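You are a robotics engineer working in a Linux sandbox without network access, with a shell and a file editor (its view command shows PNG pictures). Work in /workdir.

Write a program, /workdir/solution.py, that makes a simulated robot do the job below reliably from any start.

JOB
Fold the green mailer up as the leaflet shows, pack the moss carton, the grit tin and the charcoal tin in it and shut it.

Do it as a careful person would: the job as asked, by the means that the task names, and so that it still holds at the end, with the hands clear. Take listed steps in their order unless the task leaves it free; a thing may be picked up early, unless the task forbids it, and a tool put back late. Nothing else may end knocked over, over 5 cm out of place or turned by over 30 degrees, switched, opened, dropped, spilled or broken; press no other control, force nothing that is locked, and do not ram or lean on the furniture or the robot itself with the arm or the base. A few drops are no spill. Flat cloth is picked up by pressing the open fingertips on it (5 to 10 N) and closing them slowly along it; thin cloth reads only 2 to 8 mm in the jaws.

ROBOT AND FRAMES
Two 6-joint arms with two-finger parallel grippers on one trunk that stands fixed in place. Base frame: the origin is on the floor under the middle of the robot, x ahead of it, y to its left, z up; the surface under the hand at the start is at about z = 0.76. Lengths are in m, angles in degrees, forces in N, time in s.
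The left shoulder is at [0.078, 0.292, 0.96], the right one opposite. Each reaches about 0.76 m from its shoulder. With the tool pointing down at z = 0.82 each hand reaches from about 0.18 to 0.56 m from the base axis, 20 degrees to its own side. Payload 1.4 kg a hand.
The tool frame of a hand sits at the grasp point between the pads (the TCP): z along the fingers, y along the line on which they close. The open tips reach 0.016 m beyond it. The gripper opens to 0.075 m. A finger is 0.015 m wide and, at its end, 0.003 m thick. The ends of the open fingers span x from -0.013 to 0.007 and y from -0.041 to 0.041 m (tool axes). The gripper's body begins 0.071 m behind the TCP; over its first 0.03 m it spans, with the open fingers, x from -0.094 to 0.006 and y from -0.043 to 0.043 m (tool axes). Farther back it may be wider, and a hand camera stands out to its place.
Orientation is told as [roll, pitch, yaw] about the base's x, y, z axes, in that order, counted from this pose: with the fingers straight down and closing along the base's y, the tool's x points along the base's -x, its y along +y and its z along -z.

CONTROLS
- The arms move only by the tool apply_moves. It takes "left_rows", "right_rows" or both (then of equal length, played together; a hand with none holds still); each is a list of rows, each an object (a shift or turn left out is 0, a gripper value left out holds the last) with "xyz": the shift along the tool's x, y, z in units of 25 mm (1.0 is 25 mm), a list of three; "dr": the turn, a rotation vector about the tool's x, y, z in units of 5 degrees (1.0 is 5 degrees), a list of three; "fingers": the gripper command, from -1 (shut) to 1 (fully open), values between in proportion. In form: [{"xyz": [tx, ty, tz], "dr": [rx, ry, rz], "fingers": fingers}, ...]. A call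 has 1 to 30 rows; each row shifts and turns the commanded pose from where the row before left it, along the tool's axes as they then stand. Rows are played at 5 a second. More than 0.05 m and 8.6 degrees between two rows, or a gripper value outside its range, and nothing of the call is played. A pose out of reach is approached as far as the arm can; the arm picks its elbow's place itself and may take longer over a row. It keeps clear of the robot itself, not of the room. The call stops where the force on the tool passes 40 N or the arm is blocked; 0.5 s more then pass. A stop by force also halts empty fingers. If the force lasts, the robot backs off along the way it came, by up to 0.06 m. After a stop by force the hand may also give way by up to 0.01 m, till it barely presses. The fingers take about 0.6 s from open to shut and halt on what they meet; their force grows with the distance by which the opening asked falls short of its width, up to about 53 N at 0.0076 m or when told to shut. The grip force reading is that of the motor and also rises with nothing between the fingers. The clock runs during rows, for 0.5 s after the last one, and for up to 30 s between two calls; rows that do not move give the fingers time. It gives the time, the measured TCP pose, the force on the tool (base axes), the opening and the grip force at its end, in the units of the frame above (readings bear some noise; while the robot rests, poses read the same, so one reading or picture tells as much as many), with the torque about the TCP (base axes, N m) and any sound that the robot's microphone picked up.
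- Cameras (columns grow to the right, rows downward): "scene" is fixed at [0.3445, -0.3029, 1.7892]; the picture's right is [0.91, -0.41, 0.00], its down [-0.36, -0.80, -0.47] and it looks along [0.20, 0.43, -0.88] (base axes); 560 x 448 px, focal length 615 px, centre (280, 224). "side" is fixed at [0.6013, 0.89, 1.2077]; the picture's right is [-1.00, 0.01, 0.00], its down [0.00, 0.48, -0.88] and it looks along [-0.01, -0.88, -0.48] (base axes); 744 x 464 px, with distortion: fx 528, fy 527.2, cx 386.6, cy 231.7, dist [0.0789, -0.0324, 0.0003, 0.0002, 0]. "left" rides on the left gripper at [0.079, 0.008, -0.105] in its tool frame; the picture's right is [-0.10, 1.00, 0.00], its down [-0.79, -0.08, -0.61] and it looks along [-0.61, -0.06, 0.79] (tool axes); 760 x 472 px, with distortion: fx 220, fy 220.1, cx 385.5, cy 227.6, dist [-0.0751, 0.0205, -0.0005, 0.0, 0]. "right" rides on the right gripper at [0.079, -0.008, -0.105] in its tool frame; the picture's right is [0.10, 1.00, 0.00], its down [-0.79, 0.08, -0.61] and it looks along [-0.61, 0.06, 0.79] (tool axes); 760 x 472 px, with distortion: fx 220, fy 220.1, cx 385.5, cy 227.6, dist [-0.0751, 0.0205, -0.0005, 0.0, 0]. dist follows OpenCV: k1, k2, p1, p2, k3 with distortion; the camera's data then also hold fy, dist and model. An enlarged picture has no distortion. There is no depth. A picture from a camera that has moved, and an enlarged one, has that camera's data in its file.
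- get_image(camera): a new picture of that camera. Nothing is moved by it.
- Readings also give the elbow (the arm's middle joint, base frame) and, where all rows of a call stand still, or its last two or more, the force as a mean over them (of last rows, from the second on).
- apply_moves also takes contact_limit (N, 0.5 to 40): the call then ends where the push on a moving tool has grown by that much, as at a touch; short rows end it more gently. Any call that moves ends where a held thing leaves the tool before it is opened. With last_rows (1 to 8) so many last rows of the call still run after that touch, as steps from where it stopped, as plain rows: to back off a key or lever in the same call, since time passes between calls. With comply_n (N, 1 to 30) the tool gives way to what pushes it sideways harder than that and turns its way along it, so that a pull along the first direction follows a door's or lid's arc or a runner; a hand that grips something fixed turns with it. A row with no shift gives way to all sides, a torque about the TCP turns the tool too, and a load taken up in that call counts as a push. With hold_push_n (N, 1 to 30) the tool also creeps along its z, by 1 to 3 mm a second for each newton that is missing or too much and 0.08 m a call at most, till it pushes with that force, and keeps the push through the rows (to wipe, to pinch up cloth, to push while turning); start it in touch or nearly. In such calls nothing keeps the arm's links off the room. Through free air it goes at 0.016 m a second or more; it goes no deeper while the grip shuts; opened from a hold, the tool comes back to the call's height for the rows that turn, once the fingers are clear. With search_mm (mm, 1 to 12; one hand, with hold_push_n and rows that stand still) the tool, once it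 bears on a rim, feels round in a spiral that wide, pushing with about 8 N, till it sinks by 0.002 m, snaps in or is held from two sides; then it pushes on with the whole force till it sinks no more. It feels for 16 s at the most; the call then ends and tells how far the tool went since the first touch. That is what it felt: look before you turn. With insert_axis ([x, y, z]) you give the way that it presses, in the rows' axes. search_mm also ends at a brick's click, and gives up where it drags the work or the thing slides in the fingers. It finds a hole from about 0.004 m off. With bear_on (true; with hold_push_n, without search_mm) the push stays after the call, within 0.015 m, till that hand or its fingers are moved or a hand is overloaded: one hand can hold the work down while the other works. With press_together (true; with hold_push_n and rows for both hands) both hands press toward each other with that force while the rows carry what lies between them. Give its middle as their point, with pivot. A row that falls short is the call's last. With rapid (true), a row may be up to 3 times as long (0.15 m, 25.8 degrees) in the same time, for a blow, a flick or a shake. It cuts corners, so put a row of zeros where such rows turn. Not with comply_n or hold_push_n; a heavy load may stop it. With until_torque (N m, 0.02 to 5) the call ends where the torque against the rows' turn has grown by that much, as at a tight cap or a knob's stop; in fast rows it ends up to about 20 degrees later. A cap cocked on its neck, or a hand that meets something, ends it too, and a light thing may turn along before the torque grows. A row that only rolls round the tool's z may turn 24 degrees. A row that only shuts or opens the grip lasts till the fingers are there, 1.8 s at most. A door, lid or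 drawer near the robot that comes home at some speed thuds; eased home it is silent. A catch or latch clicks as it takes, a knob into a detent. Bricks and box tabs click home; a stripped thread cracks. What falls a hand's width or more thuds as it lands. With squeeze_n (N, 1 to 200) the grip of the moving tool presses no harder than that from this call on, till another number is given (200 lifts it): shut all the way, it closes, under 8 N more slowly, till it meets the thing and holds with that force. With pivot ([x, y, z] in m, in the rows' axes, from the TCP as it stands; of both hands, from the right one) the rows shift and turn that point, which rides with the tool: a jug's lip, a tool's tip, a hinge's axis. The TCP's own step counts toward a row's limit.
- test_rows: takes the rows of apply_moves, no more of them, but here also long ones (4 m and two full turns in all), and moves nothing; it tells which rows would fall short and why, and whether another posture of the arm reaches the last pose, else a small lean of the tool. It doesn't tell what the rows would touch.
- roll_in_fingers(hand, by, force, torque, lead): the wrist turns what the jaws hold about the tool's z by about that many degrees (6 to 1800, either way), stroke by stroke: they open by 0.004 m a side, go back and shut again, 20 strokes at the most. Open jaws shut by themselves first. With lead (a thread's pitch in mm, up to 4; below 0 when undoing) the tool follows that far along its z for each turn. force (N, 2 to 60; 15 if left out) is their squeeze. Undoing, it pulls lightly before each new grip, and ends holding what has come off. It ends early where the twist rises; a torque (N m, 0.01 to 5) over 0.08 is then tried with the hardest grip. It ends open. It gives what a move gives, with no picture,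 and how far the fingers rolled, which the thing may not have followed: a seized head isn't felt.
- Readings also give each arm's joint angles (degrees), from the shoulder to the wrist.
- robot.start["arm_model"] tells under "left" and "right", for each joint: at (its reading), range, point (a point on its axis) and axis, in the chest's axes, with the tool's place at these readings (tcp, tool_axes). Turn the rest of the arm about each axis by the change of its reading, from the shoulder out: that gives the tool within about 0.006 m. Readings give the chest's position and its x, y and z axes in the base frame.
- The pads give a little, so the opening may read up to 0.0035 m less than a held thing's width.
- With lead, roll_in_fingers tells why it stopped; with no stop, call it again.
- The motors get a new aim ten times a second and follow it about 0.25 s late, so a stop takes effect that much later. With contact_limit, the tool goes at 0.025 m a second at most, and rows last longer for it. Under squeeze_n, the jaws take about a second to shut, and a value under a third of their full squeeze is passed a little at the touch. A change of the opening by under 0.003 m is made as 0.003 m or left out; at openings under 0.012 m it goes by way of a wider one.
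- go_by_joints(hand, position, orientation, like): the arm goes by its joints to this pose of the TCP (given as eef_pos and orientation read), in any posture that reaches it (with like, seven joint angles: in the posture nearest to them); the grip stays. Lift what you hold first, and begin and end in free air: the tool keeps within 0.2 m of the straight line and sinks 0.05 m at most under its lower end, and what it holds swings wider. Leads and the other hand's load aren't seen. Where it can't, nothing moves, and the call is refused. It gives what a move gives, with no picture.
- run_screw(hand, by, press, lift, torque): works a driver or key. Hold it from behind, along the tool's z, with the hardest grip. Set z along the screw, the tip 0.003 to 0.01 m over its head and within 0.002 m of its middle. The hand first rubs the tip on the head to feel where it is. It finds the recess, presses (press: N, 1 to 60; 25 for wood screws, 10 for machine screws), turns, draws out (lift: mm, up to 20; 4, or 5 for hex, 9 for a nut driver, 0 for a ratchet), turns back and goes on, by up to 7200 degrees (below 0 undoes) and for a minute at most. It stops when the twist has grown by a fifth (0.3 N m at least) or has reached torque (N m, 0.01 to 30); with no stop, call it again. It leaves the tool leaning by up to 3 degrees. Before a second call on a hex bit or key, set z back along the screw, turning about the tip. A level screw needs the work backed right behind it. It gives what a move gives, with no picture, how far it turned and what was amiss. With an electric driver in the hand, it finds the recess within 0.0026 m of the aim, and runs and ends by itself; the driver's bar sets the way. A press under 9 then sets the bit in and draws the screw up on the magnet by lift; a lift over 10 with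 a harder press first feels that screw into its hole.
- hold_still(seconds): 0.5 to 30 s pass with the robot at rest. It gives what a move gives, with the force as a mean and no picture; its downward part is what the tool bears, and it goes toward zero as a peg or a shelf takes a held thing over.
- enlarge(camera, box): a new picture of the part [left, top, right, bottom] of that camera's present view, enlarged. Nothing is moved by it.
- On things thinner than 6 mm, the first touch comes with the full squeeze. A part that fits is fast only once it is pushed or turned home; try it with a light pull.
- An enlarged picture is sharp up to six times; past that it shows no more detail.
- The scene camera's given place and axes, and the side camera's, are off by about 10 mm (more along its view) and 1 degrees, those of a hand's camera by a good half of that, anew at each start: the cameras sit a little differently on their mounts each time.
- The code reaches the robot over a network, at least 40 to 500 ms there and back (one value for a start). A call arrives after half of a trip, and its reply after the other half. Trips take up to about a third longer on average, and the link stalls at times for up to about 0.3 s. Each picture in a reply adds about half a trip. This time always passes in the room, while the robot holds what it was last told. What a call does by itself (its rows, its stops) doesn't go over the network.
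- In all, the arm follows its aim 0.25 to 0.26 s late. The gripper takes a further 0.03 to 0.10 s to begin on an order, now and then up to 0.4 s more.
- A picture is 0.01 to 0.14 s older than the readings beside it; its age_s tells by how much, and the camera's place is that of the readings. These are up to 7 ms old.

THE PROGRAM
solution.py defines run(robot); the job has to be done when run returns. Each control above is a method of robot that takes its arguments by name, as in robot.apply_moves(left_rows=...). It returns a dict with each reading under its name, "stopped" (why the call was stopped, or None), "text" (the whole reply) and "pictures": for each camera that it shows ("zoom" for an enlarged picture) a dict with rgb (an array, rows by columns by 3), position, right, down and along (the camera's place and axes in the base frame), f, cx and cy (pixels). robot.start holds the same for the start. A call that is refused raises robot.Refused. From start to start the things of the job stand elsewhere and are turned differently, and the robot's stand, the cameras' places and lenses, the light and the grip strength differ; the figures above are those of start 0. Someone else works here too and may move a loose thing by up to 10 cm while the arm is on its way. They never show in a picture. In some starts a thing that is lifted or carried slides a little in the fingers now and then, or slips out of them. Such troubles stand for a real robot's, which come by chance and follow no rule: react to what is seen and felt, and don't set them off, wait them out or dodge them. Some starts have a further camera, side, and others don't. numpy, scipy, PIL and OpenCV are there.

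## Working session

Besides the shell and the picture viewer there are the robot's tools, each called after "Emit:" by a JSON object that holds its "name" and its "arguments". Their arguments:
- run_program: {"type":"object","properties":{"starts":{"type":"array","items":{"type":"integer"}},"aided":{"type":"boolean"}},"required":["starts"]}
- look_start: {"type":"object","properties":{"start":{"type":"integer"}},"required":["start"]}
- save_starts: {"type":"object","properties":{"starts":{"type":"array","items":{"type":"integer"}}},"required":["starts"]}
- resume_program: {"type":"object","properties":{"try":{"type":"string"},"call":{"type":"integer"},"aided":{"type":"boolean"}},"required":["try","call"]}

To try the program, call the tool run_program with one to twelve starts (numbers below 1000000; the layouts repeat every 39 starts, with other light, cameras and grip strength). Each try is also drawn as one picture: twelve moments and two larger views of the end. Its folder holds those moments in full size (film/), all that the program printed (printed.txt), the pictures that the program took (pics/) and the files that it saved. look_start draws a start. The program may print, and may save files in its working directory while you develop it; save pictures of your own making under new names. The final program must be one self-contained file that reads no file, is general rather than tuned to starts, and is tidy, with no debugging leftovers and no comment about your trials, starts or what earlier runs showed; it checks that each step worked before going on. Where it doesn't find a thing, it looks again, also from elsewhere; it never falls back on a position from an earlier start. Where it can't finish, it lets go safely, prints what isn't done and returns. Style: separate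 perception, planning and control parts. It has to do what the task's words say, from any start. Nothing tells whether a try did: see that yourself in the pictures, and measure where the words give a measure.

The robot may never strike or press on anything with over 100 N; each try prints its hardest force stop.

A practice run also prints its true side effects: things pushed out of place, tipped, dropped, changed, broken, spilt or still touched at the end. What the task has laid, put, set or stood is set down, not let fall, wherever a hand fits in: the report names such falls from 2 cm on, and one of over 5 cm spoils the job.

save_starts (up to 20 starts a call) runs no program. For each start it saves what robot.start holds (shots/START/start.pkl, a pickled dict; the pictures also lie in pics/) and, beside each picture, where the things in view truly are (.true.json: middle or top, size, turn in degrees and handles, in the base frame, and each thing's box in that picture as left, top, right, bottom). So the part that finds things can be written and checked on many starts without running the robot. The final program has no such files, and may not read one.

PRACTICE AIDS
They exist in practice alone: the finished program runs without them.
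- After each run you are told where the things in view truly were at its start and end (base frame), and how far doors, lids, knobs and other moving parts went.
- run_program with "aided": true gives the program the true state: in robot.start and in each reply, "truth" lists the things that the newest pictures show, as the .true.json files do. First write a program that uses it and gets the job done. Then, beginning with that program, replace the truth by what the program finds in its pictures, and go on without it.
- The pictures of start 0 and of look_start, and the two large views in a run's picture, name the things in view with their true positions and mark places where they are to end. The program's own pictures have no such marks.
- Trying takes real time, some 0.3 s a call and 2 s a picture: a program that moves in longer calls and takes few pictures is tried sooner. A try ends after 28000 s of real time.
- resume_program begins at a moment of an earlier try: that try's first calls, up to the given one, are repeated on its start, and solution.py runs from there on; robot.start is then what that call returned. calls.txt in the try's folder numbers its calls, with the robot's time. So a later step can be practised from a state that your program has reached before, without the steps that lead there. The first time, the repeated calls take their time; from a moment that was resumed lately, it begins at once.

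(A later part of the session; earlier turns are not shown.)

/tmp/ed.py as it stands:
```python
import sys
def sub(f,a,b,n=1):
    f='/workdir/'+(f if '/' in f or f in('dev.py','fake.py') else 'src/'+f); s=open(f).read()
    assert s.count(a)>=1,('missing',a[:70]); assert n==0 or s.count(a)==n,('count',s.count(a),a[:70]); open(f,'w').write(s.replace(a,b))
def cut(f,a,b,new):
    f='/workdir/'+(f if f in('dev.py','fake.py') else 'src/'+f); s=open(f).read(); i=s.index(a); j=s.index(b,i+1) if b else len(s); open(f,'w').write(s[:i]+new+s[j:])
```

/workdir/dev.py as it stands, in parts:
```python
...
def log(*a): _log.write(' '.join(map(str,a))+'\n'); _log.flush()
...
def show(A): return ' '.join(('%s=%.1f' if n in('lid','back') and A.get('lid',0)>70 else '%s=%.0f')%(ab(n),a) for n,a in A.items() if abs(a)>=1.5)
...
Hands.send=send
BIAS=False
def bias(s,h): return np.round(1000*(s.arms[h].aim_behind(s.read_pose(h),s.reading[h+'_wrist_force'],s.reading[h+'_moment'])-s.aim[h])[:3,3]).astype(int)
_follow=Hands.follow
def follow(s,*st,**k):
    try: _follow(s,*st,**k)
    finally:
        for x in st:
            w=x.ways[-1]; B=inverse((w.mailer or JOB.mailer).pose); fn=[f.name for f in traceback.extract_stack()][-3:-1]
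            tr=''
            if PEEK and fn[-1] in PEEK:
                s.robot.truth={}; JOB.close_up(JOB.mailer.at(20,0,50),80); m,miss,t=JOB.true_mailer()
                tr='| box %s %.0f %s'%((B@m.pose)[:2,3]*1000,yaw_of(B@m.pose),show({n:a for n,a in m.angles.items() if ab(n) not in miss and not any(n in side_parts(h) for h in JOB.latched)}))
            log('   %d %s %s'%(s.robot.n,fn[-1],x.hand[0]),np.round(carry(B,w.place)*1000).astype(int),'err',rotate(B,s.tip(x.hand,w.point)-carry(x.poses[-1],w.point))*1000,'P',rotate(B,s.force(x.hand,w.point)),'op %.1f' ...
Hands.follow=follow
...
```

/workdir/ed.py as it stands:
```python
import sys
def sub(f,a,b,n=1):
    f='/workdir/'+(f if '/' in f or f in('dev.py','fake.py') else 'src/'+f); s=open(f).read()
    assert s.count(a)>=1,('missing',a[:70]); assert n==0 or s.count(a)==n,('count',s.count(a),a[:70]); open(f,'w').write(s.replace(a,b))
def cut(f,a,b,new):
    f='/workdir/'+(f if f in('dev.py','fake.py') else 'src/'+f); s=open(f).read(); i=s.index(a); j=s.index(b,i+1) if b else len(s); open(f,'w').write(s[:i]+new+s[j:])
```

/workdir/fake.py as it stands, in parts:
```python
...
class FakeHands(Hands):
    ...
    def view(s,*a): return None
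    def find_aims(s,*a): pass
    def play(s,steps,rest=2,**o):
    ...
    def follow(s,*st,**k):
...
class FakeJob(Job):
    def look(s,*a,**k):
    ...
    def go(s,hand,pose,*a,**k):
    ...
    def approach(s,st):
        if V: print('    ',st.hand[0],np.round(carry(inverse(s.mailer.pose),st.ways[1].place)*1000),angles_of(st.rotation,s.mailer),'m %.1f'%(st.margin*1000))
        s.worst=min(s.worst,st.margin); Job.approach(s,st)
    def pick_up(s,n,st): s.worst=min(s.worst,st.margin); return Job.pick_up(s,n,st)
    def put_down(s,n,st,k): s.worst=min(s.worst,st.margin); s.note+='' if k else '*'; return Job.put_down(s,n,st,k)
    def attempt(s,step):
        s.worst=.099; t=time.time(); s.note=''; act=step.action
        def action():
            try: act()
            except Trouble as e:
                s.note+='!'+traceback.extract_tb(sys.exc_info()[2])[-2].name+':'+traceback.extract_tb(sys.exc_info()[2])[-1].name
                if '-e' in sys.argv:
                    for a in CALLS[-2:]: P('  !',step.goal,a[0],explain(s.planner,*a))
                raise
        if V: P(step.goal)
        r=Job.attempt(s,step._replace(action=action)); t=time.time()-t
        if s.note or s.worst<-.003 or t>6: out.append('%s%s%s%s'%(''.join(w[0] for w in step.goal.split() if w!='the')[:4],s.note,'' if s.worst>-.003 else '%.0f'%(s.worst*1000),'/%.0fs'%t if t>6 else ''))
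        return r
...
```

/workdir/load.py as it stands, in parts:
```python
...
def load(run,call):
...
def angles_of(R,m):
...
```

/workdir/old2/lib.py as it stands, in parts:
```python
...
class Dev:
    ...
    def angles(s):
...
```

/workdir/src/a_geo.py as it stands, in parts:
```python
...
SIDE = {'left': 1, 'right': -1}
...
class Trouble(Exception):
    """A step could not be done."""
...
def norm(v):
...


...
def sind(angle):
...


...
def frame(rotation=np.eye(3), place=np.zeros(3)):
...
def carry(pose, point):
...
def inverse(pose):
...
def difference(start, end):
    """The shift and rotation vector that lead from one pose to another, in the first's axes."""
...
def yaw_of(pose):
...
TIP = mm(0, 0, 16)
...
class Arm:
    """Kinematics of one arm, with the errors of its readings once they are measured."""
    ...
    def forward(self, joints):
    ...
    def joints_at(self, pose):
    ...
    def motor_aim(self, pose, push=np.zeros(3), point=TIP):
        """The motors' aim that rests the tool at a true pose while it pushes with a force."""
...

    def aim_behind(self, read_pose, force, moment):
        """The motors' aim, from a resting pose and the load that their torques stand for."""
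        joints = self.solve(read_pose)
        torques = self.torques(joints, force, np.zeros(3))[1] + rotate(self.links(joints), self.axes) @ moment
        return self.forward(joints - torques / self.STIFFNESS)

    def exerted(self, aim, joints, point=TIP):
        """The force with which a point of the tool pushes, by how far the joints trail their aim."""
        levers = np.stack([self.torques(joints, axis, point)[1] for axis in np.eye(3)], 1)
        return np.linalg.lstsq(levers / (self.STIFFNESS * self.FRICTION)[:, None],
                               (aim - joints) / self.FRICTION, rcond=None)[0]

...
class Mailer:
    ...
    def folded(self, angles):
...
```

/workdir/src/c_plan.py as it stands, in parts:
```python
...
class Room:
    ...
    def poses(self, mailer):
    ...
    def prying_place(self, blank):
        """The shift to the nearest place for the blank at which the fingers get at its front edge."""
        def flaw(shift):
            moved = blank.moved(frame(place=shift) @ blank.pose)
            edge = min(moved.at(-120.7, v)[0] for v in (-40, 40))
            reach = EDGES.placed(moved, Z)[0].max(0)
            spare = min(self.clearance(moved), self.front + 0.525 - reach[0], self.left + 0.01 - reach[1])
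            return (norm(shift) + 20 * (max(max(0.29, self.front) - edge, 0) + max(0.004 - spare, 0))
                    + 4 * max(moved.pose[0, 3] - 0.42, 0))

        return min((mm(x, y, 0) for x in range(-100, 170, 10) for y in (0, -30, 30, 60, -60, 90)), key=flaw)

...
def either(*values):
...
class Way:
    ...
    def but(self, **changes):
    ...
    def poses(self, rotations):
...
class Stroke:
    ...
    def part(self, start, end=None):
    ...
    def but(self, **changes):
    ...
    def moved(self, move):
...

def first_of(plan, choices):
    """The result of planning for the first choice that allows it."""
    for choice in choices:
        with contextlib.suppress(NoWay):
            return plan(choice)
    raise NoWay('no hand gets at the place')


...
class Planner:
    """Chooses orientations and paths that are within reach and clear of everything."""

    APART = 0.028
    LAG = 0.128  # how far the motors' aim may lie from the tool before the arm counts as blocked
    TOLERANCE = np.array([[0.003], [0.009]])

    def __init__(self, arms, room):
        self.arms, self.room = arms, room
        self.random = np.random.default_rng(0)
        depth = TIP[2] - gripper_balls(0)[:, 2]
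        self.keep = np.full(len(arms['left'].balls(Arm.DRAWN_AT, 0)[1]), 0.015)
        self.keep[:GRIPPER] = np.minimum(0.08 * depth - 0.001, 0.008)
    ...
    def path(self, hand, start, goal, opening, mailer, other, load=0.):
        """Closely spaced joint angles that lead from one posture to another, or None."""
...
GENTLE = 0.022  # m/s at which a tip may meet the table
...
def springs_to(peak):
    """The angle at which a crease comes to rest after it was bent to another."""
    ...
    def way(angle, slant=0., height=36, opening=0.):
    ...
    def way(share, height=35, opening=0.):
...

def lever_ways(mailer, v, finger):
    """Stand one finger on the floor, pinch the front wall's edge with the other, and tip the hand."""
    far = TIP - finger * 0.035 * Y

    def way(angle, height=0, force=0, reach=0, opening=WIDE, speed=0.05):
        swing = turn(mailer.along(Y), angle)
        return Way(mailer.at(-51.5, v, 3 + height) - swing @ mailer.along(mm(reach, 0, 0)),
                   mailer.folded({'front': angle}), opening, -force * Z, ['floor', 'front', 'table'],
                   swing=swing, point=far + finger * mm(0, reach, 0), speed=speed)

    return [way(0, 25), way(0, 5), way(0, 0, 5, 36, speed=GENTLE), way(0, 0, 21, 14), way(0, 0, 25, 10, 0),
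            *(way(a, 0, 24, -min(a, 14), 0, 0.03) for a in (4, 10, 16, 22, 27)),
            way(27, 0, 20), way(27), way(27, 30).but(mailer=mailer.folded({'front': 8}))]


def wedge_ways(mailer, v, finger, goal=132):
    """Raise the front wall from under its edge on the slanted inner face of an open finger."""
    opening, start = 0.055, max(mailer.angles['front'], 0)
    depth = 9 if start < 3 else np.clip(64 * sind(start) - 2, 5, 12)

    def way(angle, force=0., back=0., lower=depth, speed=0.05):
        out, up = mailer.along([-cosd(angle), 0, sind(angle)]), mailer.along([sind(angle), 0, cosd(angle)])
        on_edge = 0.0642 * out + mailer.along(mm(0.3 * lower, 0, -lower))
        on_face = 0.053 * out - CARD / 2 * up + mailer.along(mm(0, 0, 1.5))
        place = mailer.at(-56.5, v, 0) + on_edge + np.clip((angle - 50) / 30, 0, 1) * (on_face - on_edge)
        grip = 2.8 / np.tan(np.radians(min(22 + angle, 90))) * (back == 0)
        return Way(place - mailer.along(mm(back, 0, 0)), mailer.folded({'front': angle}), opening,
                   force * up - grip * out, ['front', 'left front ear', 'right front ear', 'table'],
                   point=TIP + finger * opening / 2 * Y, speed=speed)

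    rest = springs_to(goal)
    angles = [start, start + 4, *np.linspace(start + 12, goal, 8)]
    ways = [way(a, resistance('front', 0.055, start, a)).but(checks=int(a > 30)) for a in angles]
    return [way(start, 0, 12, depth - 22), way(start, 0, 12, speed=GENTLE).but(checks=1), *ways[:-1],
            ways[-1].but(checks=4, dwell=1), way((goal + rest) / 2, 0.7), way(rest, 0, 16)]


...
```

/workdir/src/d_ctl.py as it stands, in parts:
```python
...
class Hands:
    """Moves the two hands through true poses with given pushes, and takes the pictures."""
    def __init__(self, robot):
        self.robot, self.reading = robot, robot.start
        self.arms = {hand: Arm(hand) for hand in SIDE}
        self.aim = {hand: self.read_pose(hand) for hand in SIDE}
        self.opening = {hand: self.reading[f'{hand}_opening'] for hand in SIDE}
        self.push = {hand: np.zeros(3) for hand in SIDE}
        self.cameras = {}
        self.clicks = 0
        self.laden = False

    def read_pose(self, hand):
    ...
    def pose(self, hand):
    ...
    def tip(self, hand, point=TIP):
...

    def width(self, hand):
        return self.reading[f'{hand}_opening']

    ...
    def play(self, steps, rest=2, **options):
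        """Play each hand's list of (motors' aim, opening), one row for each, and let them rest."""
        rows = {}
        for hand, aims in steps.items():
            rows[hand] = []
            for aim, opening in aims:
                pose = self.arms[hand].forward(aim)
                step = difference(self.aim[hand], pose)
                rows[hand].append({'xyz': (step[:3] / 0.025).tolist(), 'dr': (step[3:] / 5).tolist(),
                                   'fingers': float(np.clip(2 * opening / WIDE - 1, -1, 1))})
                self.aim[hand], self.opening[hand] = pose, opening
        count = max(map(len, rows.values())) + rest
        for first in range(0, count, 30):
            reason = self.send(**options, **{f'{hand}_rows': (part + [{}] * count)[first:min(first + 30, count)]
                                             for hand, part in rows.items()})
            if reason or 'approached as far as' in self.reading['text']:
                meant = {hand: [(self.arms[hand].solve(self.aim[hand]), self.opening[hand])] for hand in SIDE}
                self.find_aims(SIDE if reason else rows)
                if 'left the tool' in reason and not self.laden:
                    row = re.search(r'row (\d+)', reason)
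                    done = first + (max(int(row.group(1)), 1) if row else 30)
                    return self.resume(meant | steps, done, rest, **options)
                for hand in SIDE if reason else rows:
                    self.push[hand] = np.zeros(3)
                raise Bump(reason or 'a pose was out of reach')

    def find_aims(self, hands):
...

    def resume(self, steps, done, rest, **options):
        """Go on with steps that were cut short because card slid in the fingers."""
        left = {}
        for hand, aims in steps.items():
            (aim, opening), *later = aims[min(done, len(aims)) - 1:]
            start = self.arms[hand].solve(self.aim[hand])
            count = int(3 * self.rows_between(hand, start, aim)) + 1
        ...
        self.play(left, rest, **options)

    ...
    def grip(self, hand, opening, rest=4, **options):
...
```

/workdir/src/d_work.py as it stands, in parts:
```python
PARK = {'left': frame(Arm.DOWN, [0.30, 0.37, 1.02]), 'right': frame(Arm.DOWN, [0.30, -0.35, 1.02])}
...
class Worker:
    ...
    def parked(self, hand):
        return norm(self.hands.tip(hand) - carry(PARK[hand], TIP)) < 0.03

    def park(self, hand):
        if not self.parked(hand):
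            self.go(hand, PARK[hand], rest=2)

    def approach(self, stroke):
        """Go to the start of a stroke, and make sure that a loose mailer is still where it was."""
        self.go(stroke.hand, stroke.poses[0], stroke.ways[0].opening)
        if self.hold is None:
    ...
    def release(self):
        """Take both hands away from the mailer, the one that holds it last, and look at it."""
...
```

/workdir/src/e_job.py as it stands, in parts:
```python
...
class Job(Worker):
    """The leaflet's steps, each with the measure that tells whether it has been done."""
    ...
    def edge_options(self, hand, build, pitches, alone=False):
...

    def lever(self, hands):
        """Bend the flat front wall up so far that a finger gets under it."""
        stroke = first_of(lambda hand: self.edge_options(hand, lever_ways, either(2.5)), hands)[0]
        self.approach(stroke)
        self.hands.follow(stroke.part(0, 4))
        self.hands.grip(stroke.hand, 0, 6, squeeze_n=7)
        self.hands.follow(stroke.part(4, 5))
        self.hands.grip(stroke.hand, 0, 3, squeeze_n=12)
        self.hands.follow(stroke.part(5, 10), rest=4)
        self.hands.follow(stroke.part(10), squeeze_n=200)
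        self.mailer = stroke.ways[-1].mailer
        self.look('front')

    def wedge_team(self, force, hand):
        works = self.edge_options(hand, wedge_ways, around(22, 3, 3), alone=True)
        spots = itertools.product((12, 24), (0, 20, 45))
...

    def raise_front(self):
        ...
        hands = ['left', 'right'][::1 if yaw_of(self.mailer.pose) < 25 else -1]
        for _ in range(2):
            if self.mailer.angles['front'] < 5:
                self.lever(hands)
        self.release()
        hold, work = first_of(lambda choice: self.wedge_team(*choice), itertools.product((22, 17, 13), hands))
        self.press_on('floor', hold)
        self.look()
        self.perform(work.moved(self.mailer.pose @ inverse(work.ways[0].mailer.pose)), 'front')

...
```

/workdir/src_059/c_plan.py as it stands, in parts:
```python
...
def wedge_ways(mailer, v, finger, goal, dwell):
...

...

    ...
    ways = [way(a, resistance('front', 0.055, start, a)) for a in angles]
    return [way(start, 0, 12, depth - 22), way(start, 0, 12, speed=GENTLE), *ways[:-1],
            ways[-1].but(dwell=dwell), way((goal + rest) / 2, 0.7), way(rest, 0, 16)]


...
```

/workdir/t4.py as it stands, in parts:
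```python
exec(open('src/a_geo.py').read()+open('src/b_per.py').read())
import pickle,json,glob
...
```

```bash
cd /workdir; ./lg 062_start15 36 215 | cut -c1-200; cat > /tmp/a.py <<'E'
from load import *
j=load('062_start15',121)
print(j.mailer.pose[:2,3],yaw_of(j.mailer.pose),show(j.mailer.angles))
for force in (22,17,13):
  for hand in ('left','right'):
    try:
        h,w=j.wedge_team(force,hand); arm=j.arms[h.hand]; way=h.ways[3]
        aim=arm.motor_aim(h.poses[3],way.push,way.point); q=arm.joints_at(h.poses[3])
        print(force,hand,'hold',carry(inverse(j.mailer.pose),way.place)*1000,q,aim,'lag',1000*(arm.forward(aim)-arm.forward(arm.motor_aim(h.poses[3])))[:3,3],h.margin,w.margin,angles_of(h.rotation,j.mailer))
    except NoWay as e: print(force,hand,e)
E
python3 /tmp/a.py 2>&1 || (cp /tmp/a.py ./a_.py; python3 a_.py; rm a_.py)
```

```text
== raise the front wall 36 59s
41 run l [0 0 3] e[6 4 0] P[4.8 0.1 -8] op 0.0
42 run l [0 0 3] e[12 8 0] P[3.6 -1.1 -13] op 0.0
43 run l [0 0 3] e[18 12 -1] P[3.5 -1.4 -11] op 0.0
44 run l [0 0 23] e[-3 1 -4] P[0.7 0.2 2.6] op 0.0
47 76s LOOK ag0.89 [402 293] -7 e0.3/0.6 mv13
53 lever l [-73 28 3] e[-4 -2 0] P[-0.2 0.2 -22] op 74.8
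56 lever l [-51 28 28] e[-2 0 -2] P[-0.9 -0.8 4.1] op 74.8
59 lever l [-66 28 3] e[-4 -1 0] P[-0.1 0.1 -18] op 74.8
62 lever l [-51 28 28] e[-1 -1 -1] P[0.4 0.3 -0.9] op 75.0
65 lever l [-66 28 3] e[-10 -3 -3] P[-0.7 -0.3 -24] op 74.8
68 lever l [-51 28 28] e[-2 0 -1] P[-0.2 -0.3 1.6] op 75.0
71 lever l [-65 28 3] e[-7 -2 -1] P[-0.3 0.0 -21] op 74.8
74 lever l [-51 28 28] e[0 -1 0] P[0.2 0.2 -0.6] op 75.0
77 lever l [-69 28 3] e[-5 -2 -1] P[-0.1 0.1 -15] op 74.8
80 lever l [-51 28 28] e[-2 -1 -1] P[-0.5 -0.4 2.6] op 74.6
83 lever l [-59 28 3] e[-6 -3 0] P[-0.0 0.4 -22] op 74.6
86 lever l [-51 28 28] e[-3 0 -2] P[-0.7 -0.7 3.2] op 74.6
92 lever l [-65 28 3] e[-8 -2 0] P[-0.4 -0.3 -19] op 74.4
94 lever l [-61 28 3] e[-7 -3 -1] P[-0.9 -0.4 -22] op 64.0
96 lever l [-39 28 -3] e[-5 -3 0] P[0.2 0.0 -22] op 61.6
97 lever l [-51 28 33] e[-2 0 -3] P[0.4 -0.4 1.6] op 74.8
100 208s LOOK ag0.93 [402 293] -7 e0.9/-0.3 mv0 FR=7
104 214s LOOK ag0.93 [402 293] -7 e0.8/-0.3 mv0 FR=4
108 222s LOOK ag0.89 [402 293] -7 e0.7/-0.3 mv0 FR=6
STOP 109 row 20 (right hand): the arm was blocked; the commanded pose is now the measured one ('l', [-0.0, -1.0, -1.0], [0.0, 0.0]) ('r', [4.0, 4.0, -1.0], [-0.0, -13.0])
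112 press_on r [12 -45 3] e[0 0 0] P[-2.2 -3.3 -0.1] op 0.0
FAILED 112 Bump ['raise_front', 'press_on', 'follow', 'follow', 'play']
RECOVER 112
121 242s LOOK ag0.93 [403 293] -7 e0.4/0.6 mv1 FR=5
== raise the front wall 121 242s
126 lever l [-65 28 3] e[-6 -4 -1] P[-0.1 0.5 -22] op 74.6
128 lever l [-61 28 3] e[-5 -4 -1] P[-0.5 0.3 -25] op 64.9
130 lever l [-39 28 -3] e[-2 -5 1] P[-0.1 0.5 -23] op 63.8
131 lever l [-51 28 33] e[-2 -1 -2] P[0.5 0.0 1.7] op 74.8
134 268s LOOK ag0.92 [402 293] -7 e0.7/0.5 mv0 FR=11
138 274s LOOK ag0.92 [402 293] -7 e0.6/0.5 mv0 FR=10
STOP 143 row 20 (right hand): the arm was blocked; the commanded pose is now the measured one ('l', [0.0, -1.0], [0.0, 0.0]) ('r', [4.0, 4.0, -0.0], [-0.0, -13.0])
146 press_on r [12 -45 3] e[14 4 -1] P[-2.2 -3.4 0.2] op 0.0
FAILED 146 Bump ['raise_front', 'press_on', 'follow', 'follow', 'play']
RECOVER 146
== raise the front wall 155 302s
STOP 160 row 20 (right hand): the arm was blocked; the commanded pose is now the measured one ('l', [-0.0, -1.0, -0.0], [0.0, 0.0]) ('r', [4.0, 5.0, -2.0], [-0.0, -13.0])
163 press_on r [12 -45 3] e[16 4 -1] P[-2.3 -3.7 -0.0] op 0.0
FAILED 163 Bump ['raise_front', 'press_on', 'follow', 'follow', 'play']
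RECOVER 163
== raise the front wall 172 330s
177 press_on r [12 -45 3] e[18 4 3] P[-1.5 3.7 -16] op 0.0
182 run l [-129 28 2] e[-8 -1 3] P[3.7 -2.2 -11] op 54.8
183 run l [-105 28 30] e[-4 3 0] P[2.6 -0.5 3.6] op 55.0
184 run l [-92 28 43] e[-15 5 -4] P[3.9 -1.6 2.8] op 55.0
185 run l [-77 28 51] e[-18 5 -2] P[5 -2.0 0.2] op 55.0
186 run l [-63 28 54] e[-17 4 -3] P[3.9 -1.3 2.4] op 55.0
187 run l [-48 28 54] e[-17 4 -3] P[3.7 -1.2 1.3] op 55.0
188 run l [-34 28 50] e[-16 4 -3] P[3.4 -1.2 0.2] op 55.0
189 run l [-22 28 42] e[-16 4 -3] P[3.2 -1.3 -1.2] op 55.0
191 run l [-89 28 52] e[-6 -1 1] P[0.7 -0.1 0.6] op 54.8
194 369s LOOK ag0.83 [404 294] -7 e0.7/0.5 mv2 FR=73
== set the mailer where both hands reach it 194 369s
196 let_go r [12 -45 3] e[17 8 8] P[-2.5 -3.6 1.7] op 0.0
197 let_go r [12 -45 23] e[18 11 15] P[-3.0 -6 2.6] op 0.0
201 384s LOOK ag0.91 [403 293] -7 e0.7/0.4 mv1 FR=73
205 391s LOOK ag0.93 [403 293] -7 e0.7/0.4 mv0 FR=74
206 grip r [-67 -30 36] e[12 28 36] P[-1.6 -0.8 -3.7] op 31.9
FAILED 207 Trouble('the right hand has not got hold of the wall') ['set_out', 'grip']
RECOVER 207
212 398s LOOK ag0.94 [407 302] -9 e0.8/-0.2 mv12 FR=73
[0.4 0.3] -6.79786762962997 FR=5
22 left no hand gets at the place
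22 right no hand gets at the place
17 left no hand gets at the place
17 right no hand gets at the place
13 left hold [ 12. -45.   3.] [48.8 82.6 36.3 25.5 70.2 55.4] [47.3 88.7 39.3 37.7 73.7 52.2] lag [ -41.7  -69.5 -100.8] -0.000435145018470214 0.00863271189014244 [3, 40, 6]
13 right no hand gets at the place
```

```bash
cd /workdir; cat > /tmp/e.py <<'E'
import sys; sys.path.insert(0,'/workdir')
from ed import *
cut('a_geo.py','    def aim_behind(','    def exerted(','')
cut('d_ctl.py','    def find_aims(','    def resume(','''    def anchor(self, hand, place):
        """Make a commanded pose certain again: go by the joints to a place close by, pointing down."""
        with contextlib.suppress(self.robot.Refused):
            self.reading = self.robot.go_by_joints(hand=hand, position=place.tolist(), orientation=[0, 0, 0],
                                                   like=list(self.reading[f'{hand}_joint angles']))
            if not self.reading['stopped']:
                self.aim[hand] = frame(Arm.DOWN, place)
                self.adrift.discard(hand)

''')
sub('d_ctl.py','''                self.find_aims(SIDE if reason else rows)
''','''                for hand in SIDE if reason else rows:
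                    self.aim[hand] = self.read_pose(hand)
                    self.adrift.add(hand)
''')
sub('d_ctl.py','''        self.cameras = {}
''','''        self.adrift = set(SIDE)  # the hands whose commanded pose is only roughly known
        self.cameras = {}
''')
sub('d_work.py','''            self.go(hand, PARK[hand], rest=2)

''','''            self.go(hand, PARK[hand], rest=2)
        if hand in self.hands.adrift or self.hands.astray(hand):
            self.hands.anchor(hand, PARK[hand][:3, 3])

''')
sub('d_ctl.py','''    def width(self, hand):''','''    def astray(self, hand):
        """Whether a free hand rests further from its aim than friction explains."""
        step = difference(self.aim[hand], self.read_pose(hand))
        return norm(step[:3]) > 0.006 or norm(step[3:]) > 1.5

    def width(self, hand):''')
sub('d_work.py','''        return norm(self.hands.tip(hand) - carry(PARK[hand], TIP)) < 0.03''','''        return norm(self.hands.tip(hand) - carry(PARK[hand], TIP)) < 0.045''')
sub('dev.py','''BIAS=False
def bias(s,h): return np.round(1000*(s.arms[h].aim_behind(s.read_pose(h),s.reading[h+'_wrist_force'],s.reading[h+'_moment'])-s.aim[h])[:3,3]).astype(int)
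''','''_anchor=Hands.anchor
def anchor(s,h,p):
    d=difference(s.aim[h],s.read_pose(h)); _anchor(s,h,p); log('   anchor',s.robot.n,h[0],d[:3]*1000,d[3:],s.reading['stopped'] or '')
Hands.anchor=anchor
''')
sub('dev.py',''',*(['B',bias(s,x.hand)] if BIAS else []),tr)''',',tr)')
sub('fake.py','def find_aims(s,*a): pass','def anchor(s,*a): pass')
E
python3 /tmp/e.py; cat /tmp/devtest.py | head -40; for s in 1 5 9 11 20; do echo "--- $s"; grep -n " lever \|STOP" runs/062_start$s/log.txt | head -40 | cut -c1-110 | tail -12; done
```

```text
import pickle,json,runpy,sys,numpy as np,glob
G=runpy.run_path('/workdir/solution.py'); G=G['run'].__globals__
from scipy.spatial.transform import Rotation as Rot
st=pickle.load(open('/workdir/shots/3/start.pkl','rb'))
tr=json.load(open(glob.glob('/workdir/shots/3/**/*scene.true.json',recursive=True)[0]))
tr=tr if isinstance(tr,list) else tr.get('things',tr)
class R:
    Refused=ValueError
    def __init__(s): s.start=dict(st,truth=tr); s.r={k:v for k,v in st.items() if k!='pictures'}; s.r['stopped']=None; s.r['text']=''
    def apply_moves(s,**k):
        H=G['JOB'].hands; s.r=dict(s.r); s.r['time_s']+=3
        for h in('left','right'):
            T=H.aim[h]; s.r[h+'_eef_pos']=T[:3,3]; s.r[h+'_orientation']=Rot.from_matrix(T[:3,:3]@G['Arm'].DOWN).as_euler('xyz',degrees=True); s.r[h+'_opening']=max(H.opening[h],.0025)
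        return s.r
    def hold_still(s,seconds): return s.r
    def get_image(s,camera): return dict(s.r,pictures={camera:st['pictures'][camera]},truth=tr)
    def enlarge(s,camera,box): return dict(s.r,pictures={'zoom':st['pictures'][camera]},truth=tr)
J=G['Job']
def survey(s):
    for h in('left','right'): s.park(h)
    s.mailer=s.find_blank(); s.hands.cameras['scene']=s.scene.pose
if len(sys.argv)>1:
    J.survey=survey; _s=G['_sight']; G['_sight']=lambda v,e,s,r: type('S',(),dict(agreement=.9,mailer=e)); J.find_goods=lambda s:None; G['LIMIT']=500
G['run'](R())
--- 1
36: VAR 21 14 7 STOP op 69.0
41:   80 lever l [-51  50  28] err [-2.1  1.  -3.8] P [-0.9 -1.   3.3] op 74.9 B [ 0 -1 -2] 
46:   83 lever l [-70  50   3] err [-2.1 -4.4  1. ] P [  0.1   1.  -16.4] op 74.9 B [ 7 -3  3] 
54:   86 lever l [-51  50  28] err [-2.5 -1.9 -4.2] P [-0.1  0.1  1.5] op 74.9 B [-3  1 -1] 
59:   89 lever l [-60  50   3] err [-3.7 -3.2  0.5] P [ -0.    0.8 -21.7] op 74.9 B [ 5 -5  1] 
67:   92 lever l [-51  50  28] err [-2.3 -0.6 -5.1] P [-0.6 -0.5  2.6] op 74.9 B [ 3  1 -2] 
72:   95 lever l [-74  50   3] err [-2.  -3.4  0.9] P [ -0.1   0.8 -21.5] op 74.9 B [ 2 -8 -1] 
80:   98 lever l [-52  50  28] err [-2.4 -0.7 -6.2] P [-0.4 -0.4  2.3] op 74.9 B [-7  3 -6] 
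86:   104 lever l [-66  50   3] err [-3.6 -4.1  0.3] P [ -0.    1.  -21.9] op 74.9 B [ 0 -7  0] 
91:   106 lever l [-62  50   3] err [-4.4 -4.4 -0.1] P [ -0.2   1.1 -26.2] op 69.8 B [-4 -6 -1] 
96:   108 lever l [-39  50  -3] err [-1.8 -3.4  2.6] P [ -0.6   0.3 -23.7] op 66.7 B [ 1 -1  0] 
99:   109 lever l [-52  50  33] err [-2.  -1.  -6.1] P [ 0.1 -0.1  0.9] op 74.9 B [-6  7  0] 
--- 5
42:   74 lever l [-66  28   3] err [ 1.  -8.2 -0.7] P [  1.1  -0.5 -20.4] op 74.7 B [13 -8  0] 
50:   77 lever l [-51  28  28] err [ 1.1 -2.5 -3.8] P [-1.5  0.4  4.3] op 75.0 B [ 4 -2 -2] 
55:   80 lever l [-70  28   3] err [ 1.1 -8.1 -0.4] P [  0.9  -0.1 -15. ] op 74.7 B [14 -5  1] 
63:   83 lever l [-52  28  28] err [ 0.8 -2.8 -4.5] P [-1.5  0.4  4.4] op 75.0 B [ 6  2 -2] 
68:   86 lever l [-60  28   3] err [ 1.4 -8.6 -0.8] P [  0.9  -0.5 -19.7] op 74.5 B [ 6 -3 -1] 
76:   89 lever l [-52  28  28] err [ 0.5 -2.2 -4.1] P [-1.6  0.4  4.1] op 75.0 B [ 8 -9 -3] 
83:   STOP 95 stopped in row 9 (left hand): the force on the tool passed its limit at 40 N (the readings are f
90:   98 lever l [-66  28   3] err [ 1.7 -6.2  0.4] P [ 0.2  0.2 -1. ] op 75.0 B [-2  1  0] 
107:   112 lever l [-66  28   3] err [-0.6 -5.6 -0.6] P [  1.1  -0.5 -20.8] op 75.0 B [-1  3  2] 
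112:   114 lever l [-62  28   3] err [-0.2 -6.5 -0.6] P [  1.4  -0.6 -25.6] op 70.4 B [ 3 -3  2] 
117:   116 lever l [-39  28  -3] err [ 1.2 -3.2  0.3] P [  1.2  -0.7 -24.3] op 68.8 B [16 -2  2] 
120:   117 lever l [-51  28  33] err [-1.5 -1.1 -2.6] P [0.3 0.3 0.6] op 74.7 B [ 0 -2 -2] 
--- 9
36:   60 lever l [-73  50   3] err [-3.8  6.8  0.9] P [ -1.3  -0.7 -22.9] op 74.5 B [15 -2  2] 
44:   63 lever l [-51  50  28] err [-1.   3.6 -3.5] P [-0.7 -0.2  2.8] op 75.0 B [-5  5 -3] 
49:   66 lever l [-65  50   3] err [-5.2  6.8  0.2] P [ -1.   -0.8 -19.2] op 74.9 B [19  2 -1] 
57:   69 lever l [-51  50  28] err [-1.   3.7 -3.4] P [-0.4 -0.2  1.7] op 75.0 B [-6  4 -3] 
62:   72 lever l [-65  50   3] err [-8.2  8.5 -3. ] P [ -2.2  -0.3 -26.6] op 74.9 B [ 7 -1 -2] 
66:   STOP 73 stopped in row 1 (left hand): the force on the tool passed its limit at 40 N (the readings are f
73: VAR 26 14 12 STOP op 68.3
78:   78 lever l [-51  50  28] err [ 2.7  0.2 -1.1] P [-0.5  0.   1.1] op 75.0 B [ 0  0 -2] 
84:   84 lever l [-65  50   3] err [-4.4  4.7  0.1] P [ -1.4  -0.3 -22.1] op 74.8 B [11 -2 -1] 
89:   86 lever l [-62  50   3] err [-6.4  5.  -2.7] P [ -2.1   0.1 -25.3] op 67.5 B [17 -9 -1] 
94:   88 lever l [-39  50  -3] err [-1.4  4.2  2.9] P [ -1.9  -0.4 -25.4] op 66.4 B [20 -3 -3] 
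97:   89 lever l [-51  50  33] err [ 2.5  1.5 -1.5] P [-0.2 -0.   1.4] op 74.8 B [-25   7   9] 
--- 11
32: VAR 26 14 12 STOP op 68.7
37:   72 lever l [-52  28  28] err [ 2.7 -2.8 -0.3] P [-1.1  0.1  2.3] op 74.7 B [-5  0 -3] 
42:   75 lever l [-66  28   3] err [ 0.1 -5.5 -0.9] P [  0.2   1.2 -20.1] op 74.1 B [ 3 -6  0] 
50:   78 lever l [-52  28  28] err [ 2.3 -3.1 -1.3] P [-0.8  0.2  1.7] op 75.0 B [ 3 -3 -1] 
55:   81 lever l [-70  28   3] err [ 0.5 -7.  -0.8] P [  0.3   1.6 -16.1] op 74.7 B [ 2 -5  2] 
63:   84 lever l [-52  28  28] err [ 2.  -3.2 -0.6] P [-0.9  0.2  2.1] op 74.7 B [-4  2 -1] 
68:   87 lever l [-60  28   3] err [-1.6 -5.  -1. ] P [  0.2   1.3 -20.5] op 74.4 B [ 3 -2  0] 
76:   90 lever l [-51  28  28] err [ 3.7 -3.9 -0.5] P [-1.   0.3  1.8] op 75.0 B [ 3 -1  1] 
82:   96 lever l [-66  28   3] err [ 0.3 -5.6 -0.9] P [  0.1   1.3 -20.1] op 74.7 B [ 7 -5  1] 
87:   98 lever l [-62  28   3] err [-2.1 -5.5 -1.5] P [  0.1   1.4 -24.2] op 70.2 B [ 10 -11   0] 
92:   100 lever l [-39  28  -3] err [-0.2 -4.8  1. ] P [  0.3   1.4 -24.1] op 67.8 B [10 -7  2] 
95:   101 lever l [-51  28  33] err [ 1.4 -4.1 -1.4] P [-0.2  0.5  0.7] op 75.0 B [ 1 -3  1] 
--- 20
68:   101 lever l [-52  28  33] err [ 4.5 -7.3 -1.4] P [-0.4  1.1 -0.2] op 74.8 B [ 3 -8  0] 
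75:   109 lever l [-66  28   3] err [ 7.1 -9.8  4.9] P [  0.3   1.  -23.3] op 74.2 B [ 24 -19   1] 
80:   111 lever l [-62  28   3] err [-7.3 -7.6  1.3] P [  0.9   1.7 -27.6] op 44.5 B [ 12 -13  -1] 
85:   113 lever l [-39  28  -3] err [  6.6 -11.8  -9.9] P [ -0.9   1.3 -23.4] op 0.0 B [ 19 -12  -2] 
88:   114 lever l [-51  28  33] err [ 3.8 -7.1 -1.3] P [-0.1  0.9  1.5] op 74.8 B [ 7 -4 -1] 
108:   STOP 132 stopped in row 6 (left hand): the force on the tool passed its limit at 41 N (the readings are
135:   STOP 150 stopped in row 12 (left hand): the force on the tool passed its limit at 40 N (the readings ar
142:   153 lever l [-65  28   3] err [1.2 0.7 0.4] P [ 0.  -0.1 -0.8] op 74.8 B [ 2 -3  0] 
159:   167 lever l [-65  28   3] err [-1.8 -1.5  0.9] P [ -0.4   0.7 -20.7] op 74.8 B [ 1 -9 -2] 
164:   169 lever l [-61  28   3] err [-3.6 -0.1  0.5] P [ -0.6   0.7 -24.5] op 68.3 B [ 3 -9 -2] 
169:   171 lever l [-39  28  -3] err [-1.9 -0.5  3. ] P [ -0.6   0.4 -24.4] op 66.9 B [ 7 -6 -3] 
172:   172 lever l [-51  28  33] err [-4.4 -2.2 -5.3] P [1.1 0.  4.2] op 75.0 B [-3  2 -3] 
```

```bash
cd /workdir; cat > /tmp/e.py <<'E'
import sys; sys.path.insert(0,'/workdir')
from ed import *
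sub('c_plan.py','def lever_ways(mailer, v, finger):','def lever_ways(mailer, v, finger, peak):')
cut('c_plan.py','    return [way(0, 25), way(0, 5), way(0, 0, 5, 36','def wedge_ways','''    return [way(0, 25), way(0, 5), way(0, 0, 5, 36, speed=GENTLE), way(0, 0, 18, 14),
            *(way(a, 0, 19, 10 - min(2 * a, 28), 0, 0.03) for a in np.linspace(3, peak, 6)),
            way(peak, 0, 16), way(peak), way(peak, 30).but(mailer=mailer.folded({'front': springs_to(peak)}))]


''')
sub('c_plan.py','''    depth = 9 if start < 3 else np.clip(64 * sind(start) - 2, 5, 12)''','''    depth = np.clip(64 * sind(start) - 2, 5, 12)''')
sub('c_plan.py','''way(start, 0, 12, speed=GENTLE).but(checks=1), *ways''','''way(start, 0, 12, speed=GENTLE), *ways''')
sub('c_plan.py','LAG = 0.128','LAG = 0.115')
sub('c_plan.py','''                    + 4 * max(moved.pose[0, 3] - 0.42, 0))''','''                    + 4 * max(moved.pose[0, 3] - 0.42, 0) + 2 * max(moved.pose[1, 3] - 0.24, 0))''')
sub('c_plan.py','for y in (0, -30, 30, 60, -60, 90))','for y in range(-60, 100, 15))')
cut('e_job.py','    def lever(self, hands):','    def wedge_team','''    def lever(self, hands):
        """Bend the flat front wall up so far that a finger gets under it."""
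        stroke = first_of(lambda peak, hand: self.edge_options(
            hand, functools.partial(lever_ways, peak=peak), either(2.5)), (32, 27), hands)[0]
        self.approach(stroke)
        self.hands.follow(stroke.part(0, 4))
        self.hands.grip(stroke.hand, 0, 7, squeeze_n=12)
        if self.hands.width(stroke.hand) < 0.055:
            raise Trouble('the finger has slid over the edge of the front wall')
        self.hands.follow(stroke.part(4, 10), rest=4)
        self.hands.follow(stroke.part(10), squeeze_n=200)
        self.mailer = stroke.ways[-1].mailer
        self.look('front')

''')
sub('c_plan.py','''def first_of(plan, choices):
    """The result of planning for the first choice that allows it."""
    for choice in choices:
        with contextlib.suppress(NoWay):
            return plan(choice)''','''def first_of(plan, *choices):
    """The result of planning for the first combination of choices that allows it."""
    for choice in itertools.product(*choices):
        with contextlib.suppress(NoWay):
            return plan(*choice)''')
sub('e_job.py','''        for _ in range(2):
            if self.mailer.angles['front'] < 5:
                self.lever(hands)
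        self.release()
        hold, work = first_of(lambda choice: self.wedge_team(*choice), itertools.product((22, 17, 13), hands))''','''        for _ in range(2):
            if self.mailer.angles['front'] < 5:
                self.lever(hands)
        if self.mailer.angles['front'] < 4:
            raise Trouble('the front wall has sprung back flat')
        self.release()
        hold, work = first_of(self.wedge_team, (22, 17, 13, 10), hands)''')
sub('fake.py',"        s.worst=min(s.worst,st.margin); Job.approach(s,st)","        s.worst=min(s.worst,st.margin); Job.approach(s,st)\n        if '-f' in sys.argv: s.note+=' %s%.0f'%(st.hand[0],max(norm(w.push) for w in st.ways))")
sub('fake.py',"        s.worst=.099; t=time.time()","        if any(a.startswith('-u') and step.goal.startswith(a[2:]) for a in sys.argv): raise Trouble('')\n        s.worst=.099; t=time.time()")
E
python3 /tmp/e.py; export OMP_NUM_THREADS=1; (python3 fake.py 0,1,2,3,4,5,6,7,8,9,10,11,12 -f -uset > f1.txt 2>&1 &  python3 fake.py 13,14,15,16,17,18,19,20,21,22,23,24 -f -uset > f2.txt 2>&1; wait); cat f1.txt f2.txt
```

```text
0 [494. 217.] 117s rfw l19!raise_front:lever rfw l19!raise_front:lever rfw l19!raise_front:lever rfw l19!raise_front:lever rfw l19!raise_front:lever rfw l19!raise_front:lever FAILED could not raise the front wall
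1 [422.  37.] 130s rfw l11 l19!raise_front:lever rfw l19!raise_front:lever rfw l19!raise_front:lever rfw l19!raise_front:lever rfw l19!raise_front:lever rfw l19!raise_front:lever FAILED could not raise the front wall
2 [424.  64.] 129s rfw l11 l19!raise_front:lever rfw l19!raise_front:lever rfw l19!raise_front:lever rfw l19!raise_front:lever rfw l19!raise_front:lever rfw l19!raise_front:lever FAILED could not raise the front wall
3 [422. 125.] 124s rfw l11 l19!raise_front:lever rfw l19!raise_front:lever rfw l19!raise_front:lever rfw l19!raise_front:lever rfw l19!raise_front:lever rfw l19!raise_front:lever FAILED could not raise the front wall
4 [412.  52.] 127s rfw l19!raise_front:lever/9s rfw l19!raise_front:lever/9s rfw l19!raise_front:lever/9s rfw l19!raise_front:lever/9s rfw l19!raise_front:lever/8s rfw l19!raise_front:lever/9s FAILED could not raise the front wall
5 [423. 237.] 119s rfw l11 l19!raise_front:lever rfw l19!raise_front:lever rfw l19!raise_front:lever rfw l19!raise_front:lever rfw l19!raise_front:lever rfw l19!raise_front:lever FAILED could not raise the front wall
6 [417. 242.] 118s rfw l11 l19!raise_front:lever rfw l19!raise_front:lever rfw l19!raise_front:lever rfw l19!raise_front:lever rfw l19!raise_front:lever rfw l19!raise_front:lever FAILED could not raise the front wall
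7 [413. 141.] 127s rfw l11 l19!raise_front:lever rfw l19!raise_front:lever rfw l19!raise_front:lever rfw l19!raise_front:lever rfw l19!raise_front:lever rfw l19!raise_front:lever FAILED could not raise the front wall
8 [417.  34.] 130s rfw l11 l19!raise_front:lever rfw l19!raise_front:lever rfw l19!raise_front:lever rfw l19!raise_front:lever rfw l19!raise_front:lever rfw l19!raise_front:lever FAILED could not raise the front wall
9 [448. 122.] 118s rfw l19!raise_front:lever rfw l19!raise_front:lever rfw l19!raise_front:lever rfw l19!raise_front:lever rfw l19!raise_front:lever rfw l19!raise_front:lever FAILED could not raise the front wall
10 [415. 153.] 134s rfw l11 l19!raise_front:lever rfw l19!raise_front:lever rfw l19!raise_front:lever rfw l19!raise_front:lever rfw l19!raise_front:lever rfw l19!raise_front:lever FAILED could not raise the front wall
11 [422. 157.] 132s rfw l11 l19!raise_front:lever rfw l19!raise_front:lever rfw l19!raise_front:lever rfw l19!raise_front:lever rfw l19!raise_front:lever rfw l19!raise_front:lever FAILED could not raise the front wall
12 [421. 234.] 121s rfw l11 l19!raise_front:lever rfw l19!raise_front:lever rfw l19!raise_front:lever rfw l19!raise_front:lever rfw l19!raise_front:lever rfw l19!raise_front:lever FAILED could not raise the front wall
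13 [417. 225.] 134s rfw l11 l19!raise_front:lever rfw l19!raise_front:lever rfw l19!raise_front:lever rfw l19!raise_front:lever rfw l19!raise_front:lever rfw l19!raise_front:lever FAILED could not raise the front wall
14 [425.  75.] 129s rfw l11 l19!raise_front:lever rfw l19!raise_front:lever rfw l19!raise_front:lever rfw l19!raise_front:lever rfw l19!raise_front:lever rfw l19!raise_front:lever FAILED could not raise the front wall
15 [410. 229.] 126s rfw l11 l19!raise_front:lever rfw l19!raise_front:lever rfw l19!raise_front:lever rfw l19!raise_front:lever rfw l19!raise_front:lever rfw l19!raise_front:lever FAILED could not raise the front wall
16 [413. 239.] 116s rfw l11 l19!raise_front:lever rfw l19!raise_front:lever rfw l19!raise_front:lever rfw l19!raise_front:lever rfw l19!raise_front:lever rfw l19!raise_front:lever FAILED could not raise the front wall
17 [419. 242.] 106s rfw l19!raise_front:lever rfw l19!raise_front:lever rfw l19!raise_front:lever rfw l19!raise_front:lever rfw l19!raise_front:lever rfw l19!raise_front:lever FAILED could not raise the front wall
18 [414.  58.] 131s rfw l11 l19!raise_front:lever rfw l19!raise_front:lever rfw l19!raise_front:lever rfw l19!raise_front:lever rfw l19!raise_front:lever rfw l19!raise_front:lever FAILED could not raise the front wall
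19 [417.  18.] 134s rfw l11 l19!raise_front:lever rfw l19!raise_front:lever rfw l19!raise_front:lever rfw l19!raise_front:lever rfw l19!raise_front:lever rfw l19!raise_front:lever FAILED could not raise the front wall
20 [402. 104.] 121s rfw l19!raise_front:lever/9s rfw l19!raise_front:lever/9s rfw l19!raise_front:lever/9s rfw l19!raise_front:lever/9s rfw l19!raise_front:lever/8s rfw l19!raise_front:lever/8s FAILED could not raise the front wall
21 [402. 154.] 131s rfw l11 l19!raise_front:lever/10s rfw l19!raise_front:lever/9s rfw l19!raise_front:lever/9s rfw l19!raise_front:lever/9s rfw l19!raise_front:lever/8s rfw l19!raise_front:lever/9s FAILED could not raise the front wall
22 [417.  72.] 131s rfw l11 l19!raise_front:lever rfw l19!raise_front:lever rfw l19!raise_front:lever rfw l19!raise_front:lever rfw l19!raise_front:lever rfw l19!raise_front:lever FAILED could not raise the front wall
23 [415. 198.] 123s rfw l11 l19!raise_front:lever rfw l19!raise_front:lever/10s rfw l19!raise_front:lever rfw l19!raise_front:lever rfw l19!raise_front:lever rfw l19!raise_front:lever/8s FAILED could not raise the front wall
24 [422. 187.] 132s rfw l11 l19!raise_front:lever rfw l19!raise_front:lever rfw l19!raise_front:lever rfw l19!raise_front:lever rfw l19!raise_front:lever rfw l19!raise_front:lever FAILED could not raise the front wall
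```

```bash
cd /workdir; grep -n "==\|FAILED" runs/062_start9/log.txt | sed -n 6,16p | cut -c1-150; ./lg 062_start9 236 290 | cut -c1-170
```

```text
258:== stand the front wall upright 188 342s real 943
270:== turn the left front ear in 195 365s real 1007
308:== turn the left back ear in 220 402s real 1131
326:== turn the right front ear in 229 414s real 1184
369:== turn the right back ear in 256 454s real 1334
384:== turn the right back ear in 264 465s real 1382
385:FAILED 264 NoWay('no hand gets at the place') ['turn_ear', 'options', 'ranked']
400:== set the mailer where both hands reach it 275 480s real 1428
424:== turn the left front ear in 289 497s real 1484
237 428s LOOK ag0.90 [439 82] -1 e0.6/-0.1 mv1 FR=86 BA=66? lfe=74 lbe=77
241 433s LOOK ag0.88 [439 82] -1 e0.5/-0.2 mv0 FR=86 BA=66 lfe=75 lbe=76
242 grip l [-59 45 37] e[5 0 4] P[-0.5 -0.2 0.3] op 32.1
244 run l [-57 45 37] e[5 -2 4] P[-0.9 0.6 2.6] op 2.7
245 bear_down l [-57 45 37] e[7 -1 6] P[-0.9 -0.2 -12] op 2.7
248 440s LOOK ag0.90 [443 80] -2 e0.6/0.5 mv6 FR=89 BA=66 lfe=75 lbe=76
250 run r [-32 -61 27] e[-3 1 2] P[-0.3 0.3 0.2] op 0.0
251 run r [-32 -61 27] e[-4 2 2] P[-0.5 -1.0 1.5] op 0.0
253 run r [-23 -112 28] e[-3 3 -2] P[-0.1 -2.5 2.7] op 0.0
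256 454s LOOK ag0.88 [444 81] -2 e0.9/0.6 mv1 FR=89 BA=66 lfe=75 lbe=76 rfe=80
== turn the right back ear in 256 454s
258 run r [44 -61 33] e[1 2 6] P[0.9 0.9 -1.2] op 0.0
259 run r [44 -61 33] e[2 4 7] P[0.4 -0.1 0.2] op 0.0
261 run r [35 -112 37] e[-2 2 -2] P[-1.0 -1.9 2.4] op 0.0
264 465s LOOK ag0.85 [446 82] 0 e0.2/0.1 mv5 FR=89 BA=44? lfe=76 lbe=76 rfe=81
== turn the right back ear in 264 465s
FAILED 264 NoWay('no hand gets at the place') ['turn_ear', 'options', 'ranked']
RECOVER 264
265 ease l [-55 46 43] e[-1 -1 -1] P[-0.1 0.5 0.6] op 2.7
270 470s LOOK ag0.85 [446 82] -1 e0.7/0.5 mv1 FR=86 BA=45? lfe=75 lbe=76 rfe=81
275 480s LOOK ag0.88 [446 82] -1 e0.6/0.5 mv0 FR=86 BA=45? lfe=-1(74) lbe=76 rfe=-2(80)
== set the mailer where both hands reach it 275 480s
279 486s LOOK ag0.84 [447 82] -1 e0.8/0.6 mv0 FR=86 BA=45 lfe=-0(74) lbe=77 rfe=-4(80)
280 grip r [-59 -30 37] e[1 2 4] P[0.5 0.8 -2.3] op 32.1
282 run r [-59 -30 37] e[8 1 4] P[-0.3 1.2 -2.8] op 2.5
283 run r [-59 -30 37] e[13 2 8] P[-0.4 2.2 -4.9] op 2.5
284 run r [-59 -30 37] e[17 4 12] P[-0.7 2.6 -6] op 2.5
286 let_go r [-61 -30 87] e[-3 0 -3] P[0.4 0.0 -0.1] op 32.5
289 497s LOOK ag0.85 [419 104] 0 e0.2/-0.0 mv9 FR=83 BA=46 lfe=5(74) lbe=77 rfe=3(80) rt=3 ri=3
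== turn the left front ear in 289 497s
```

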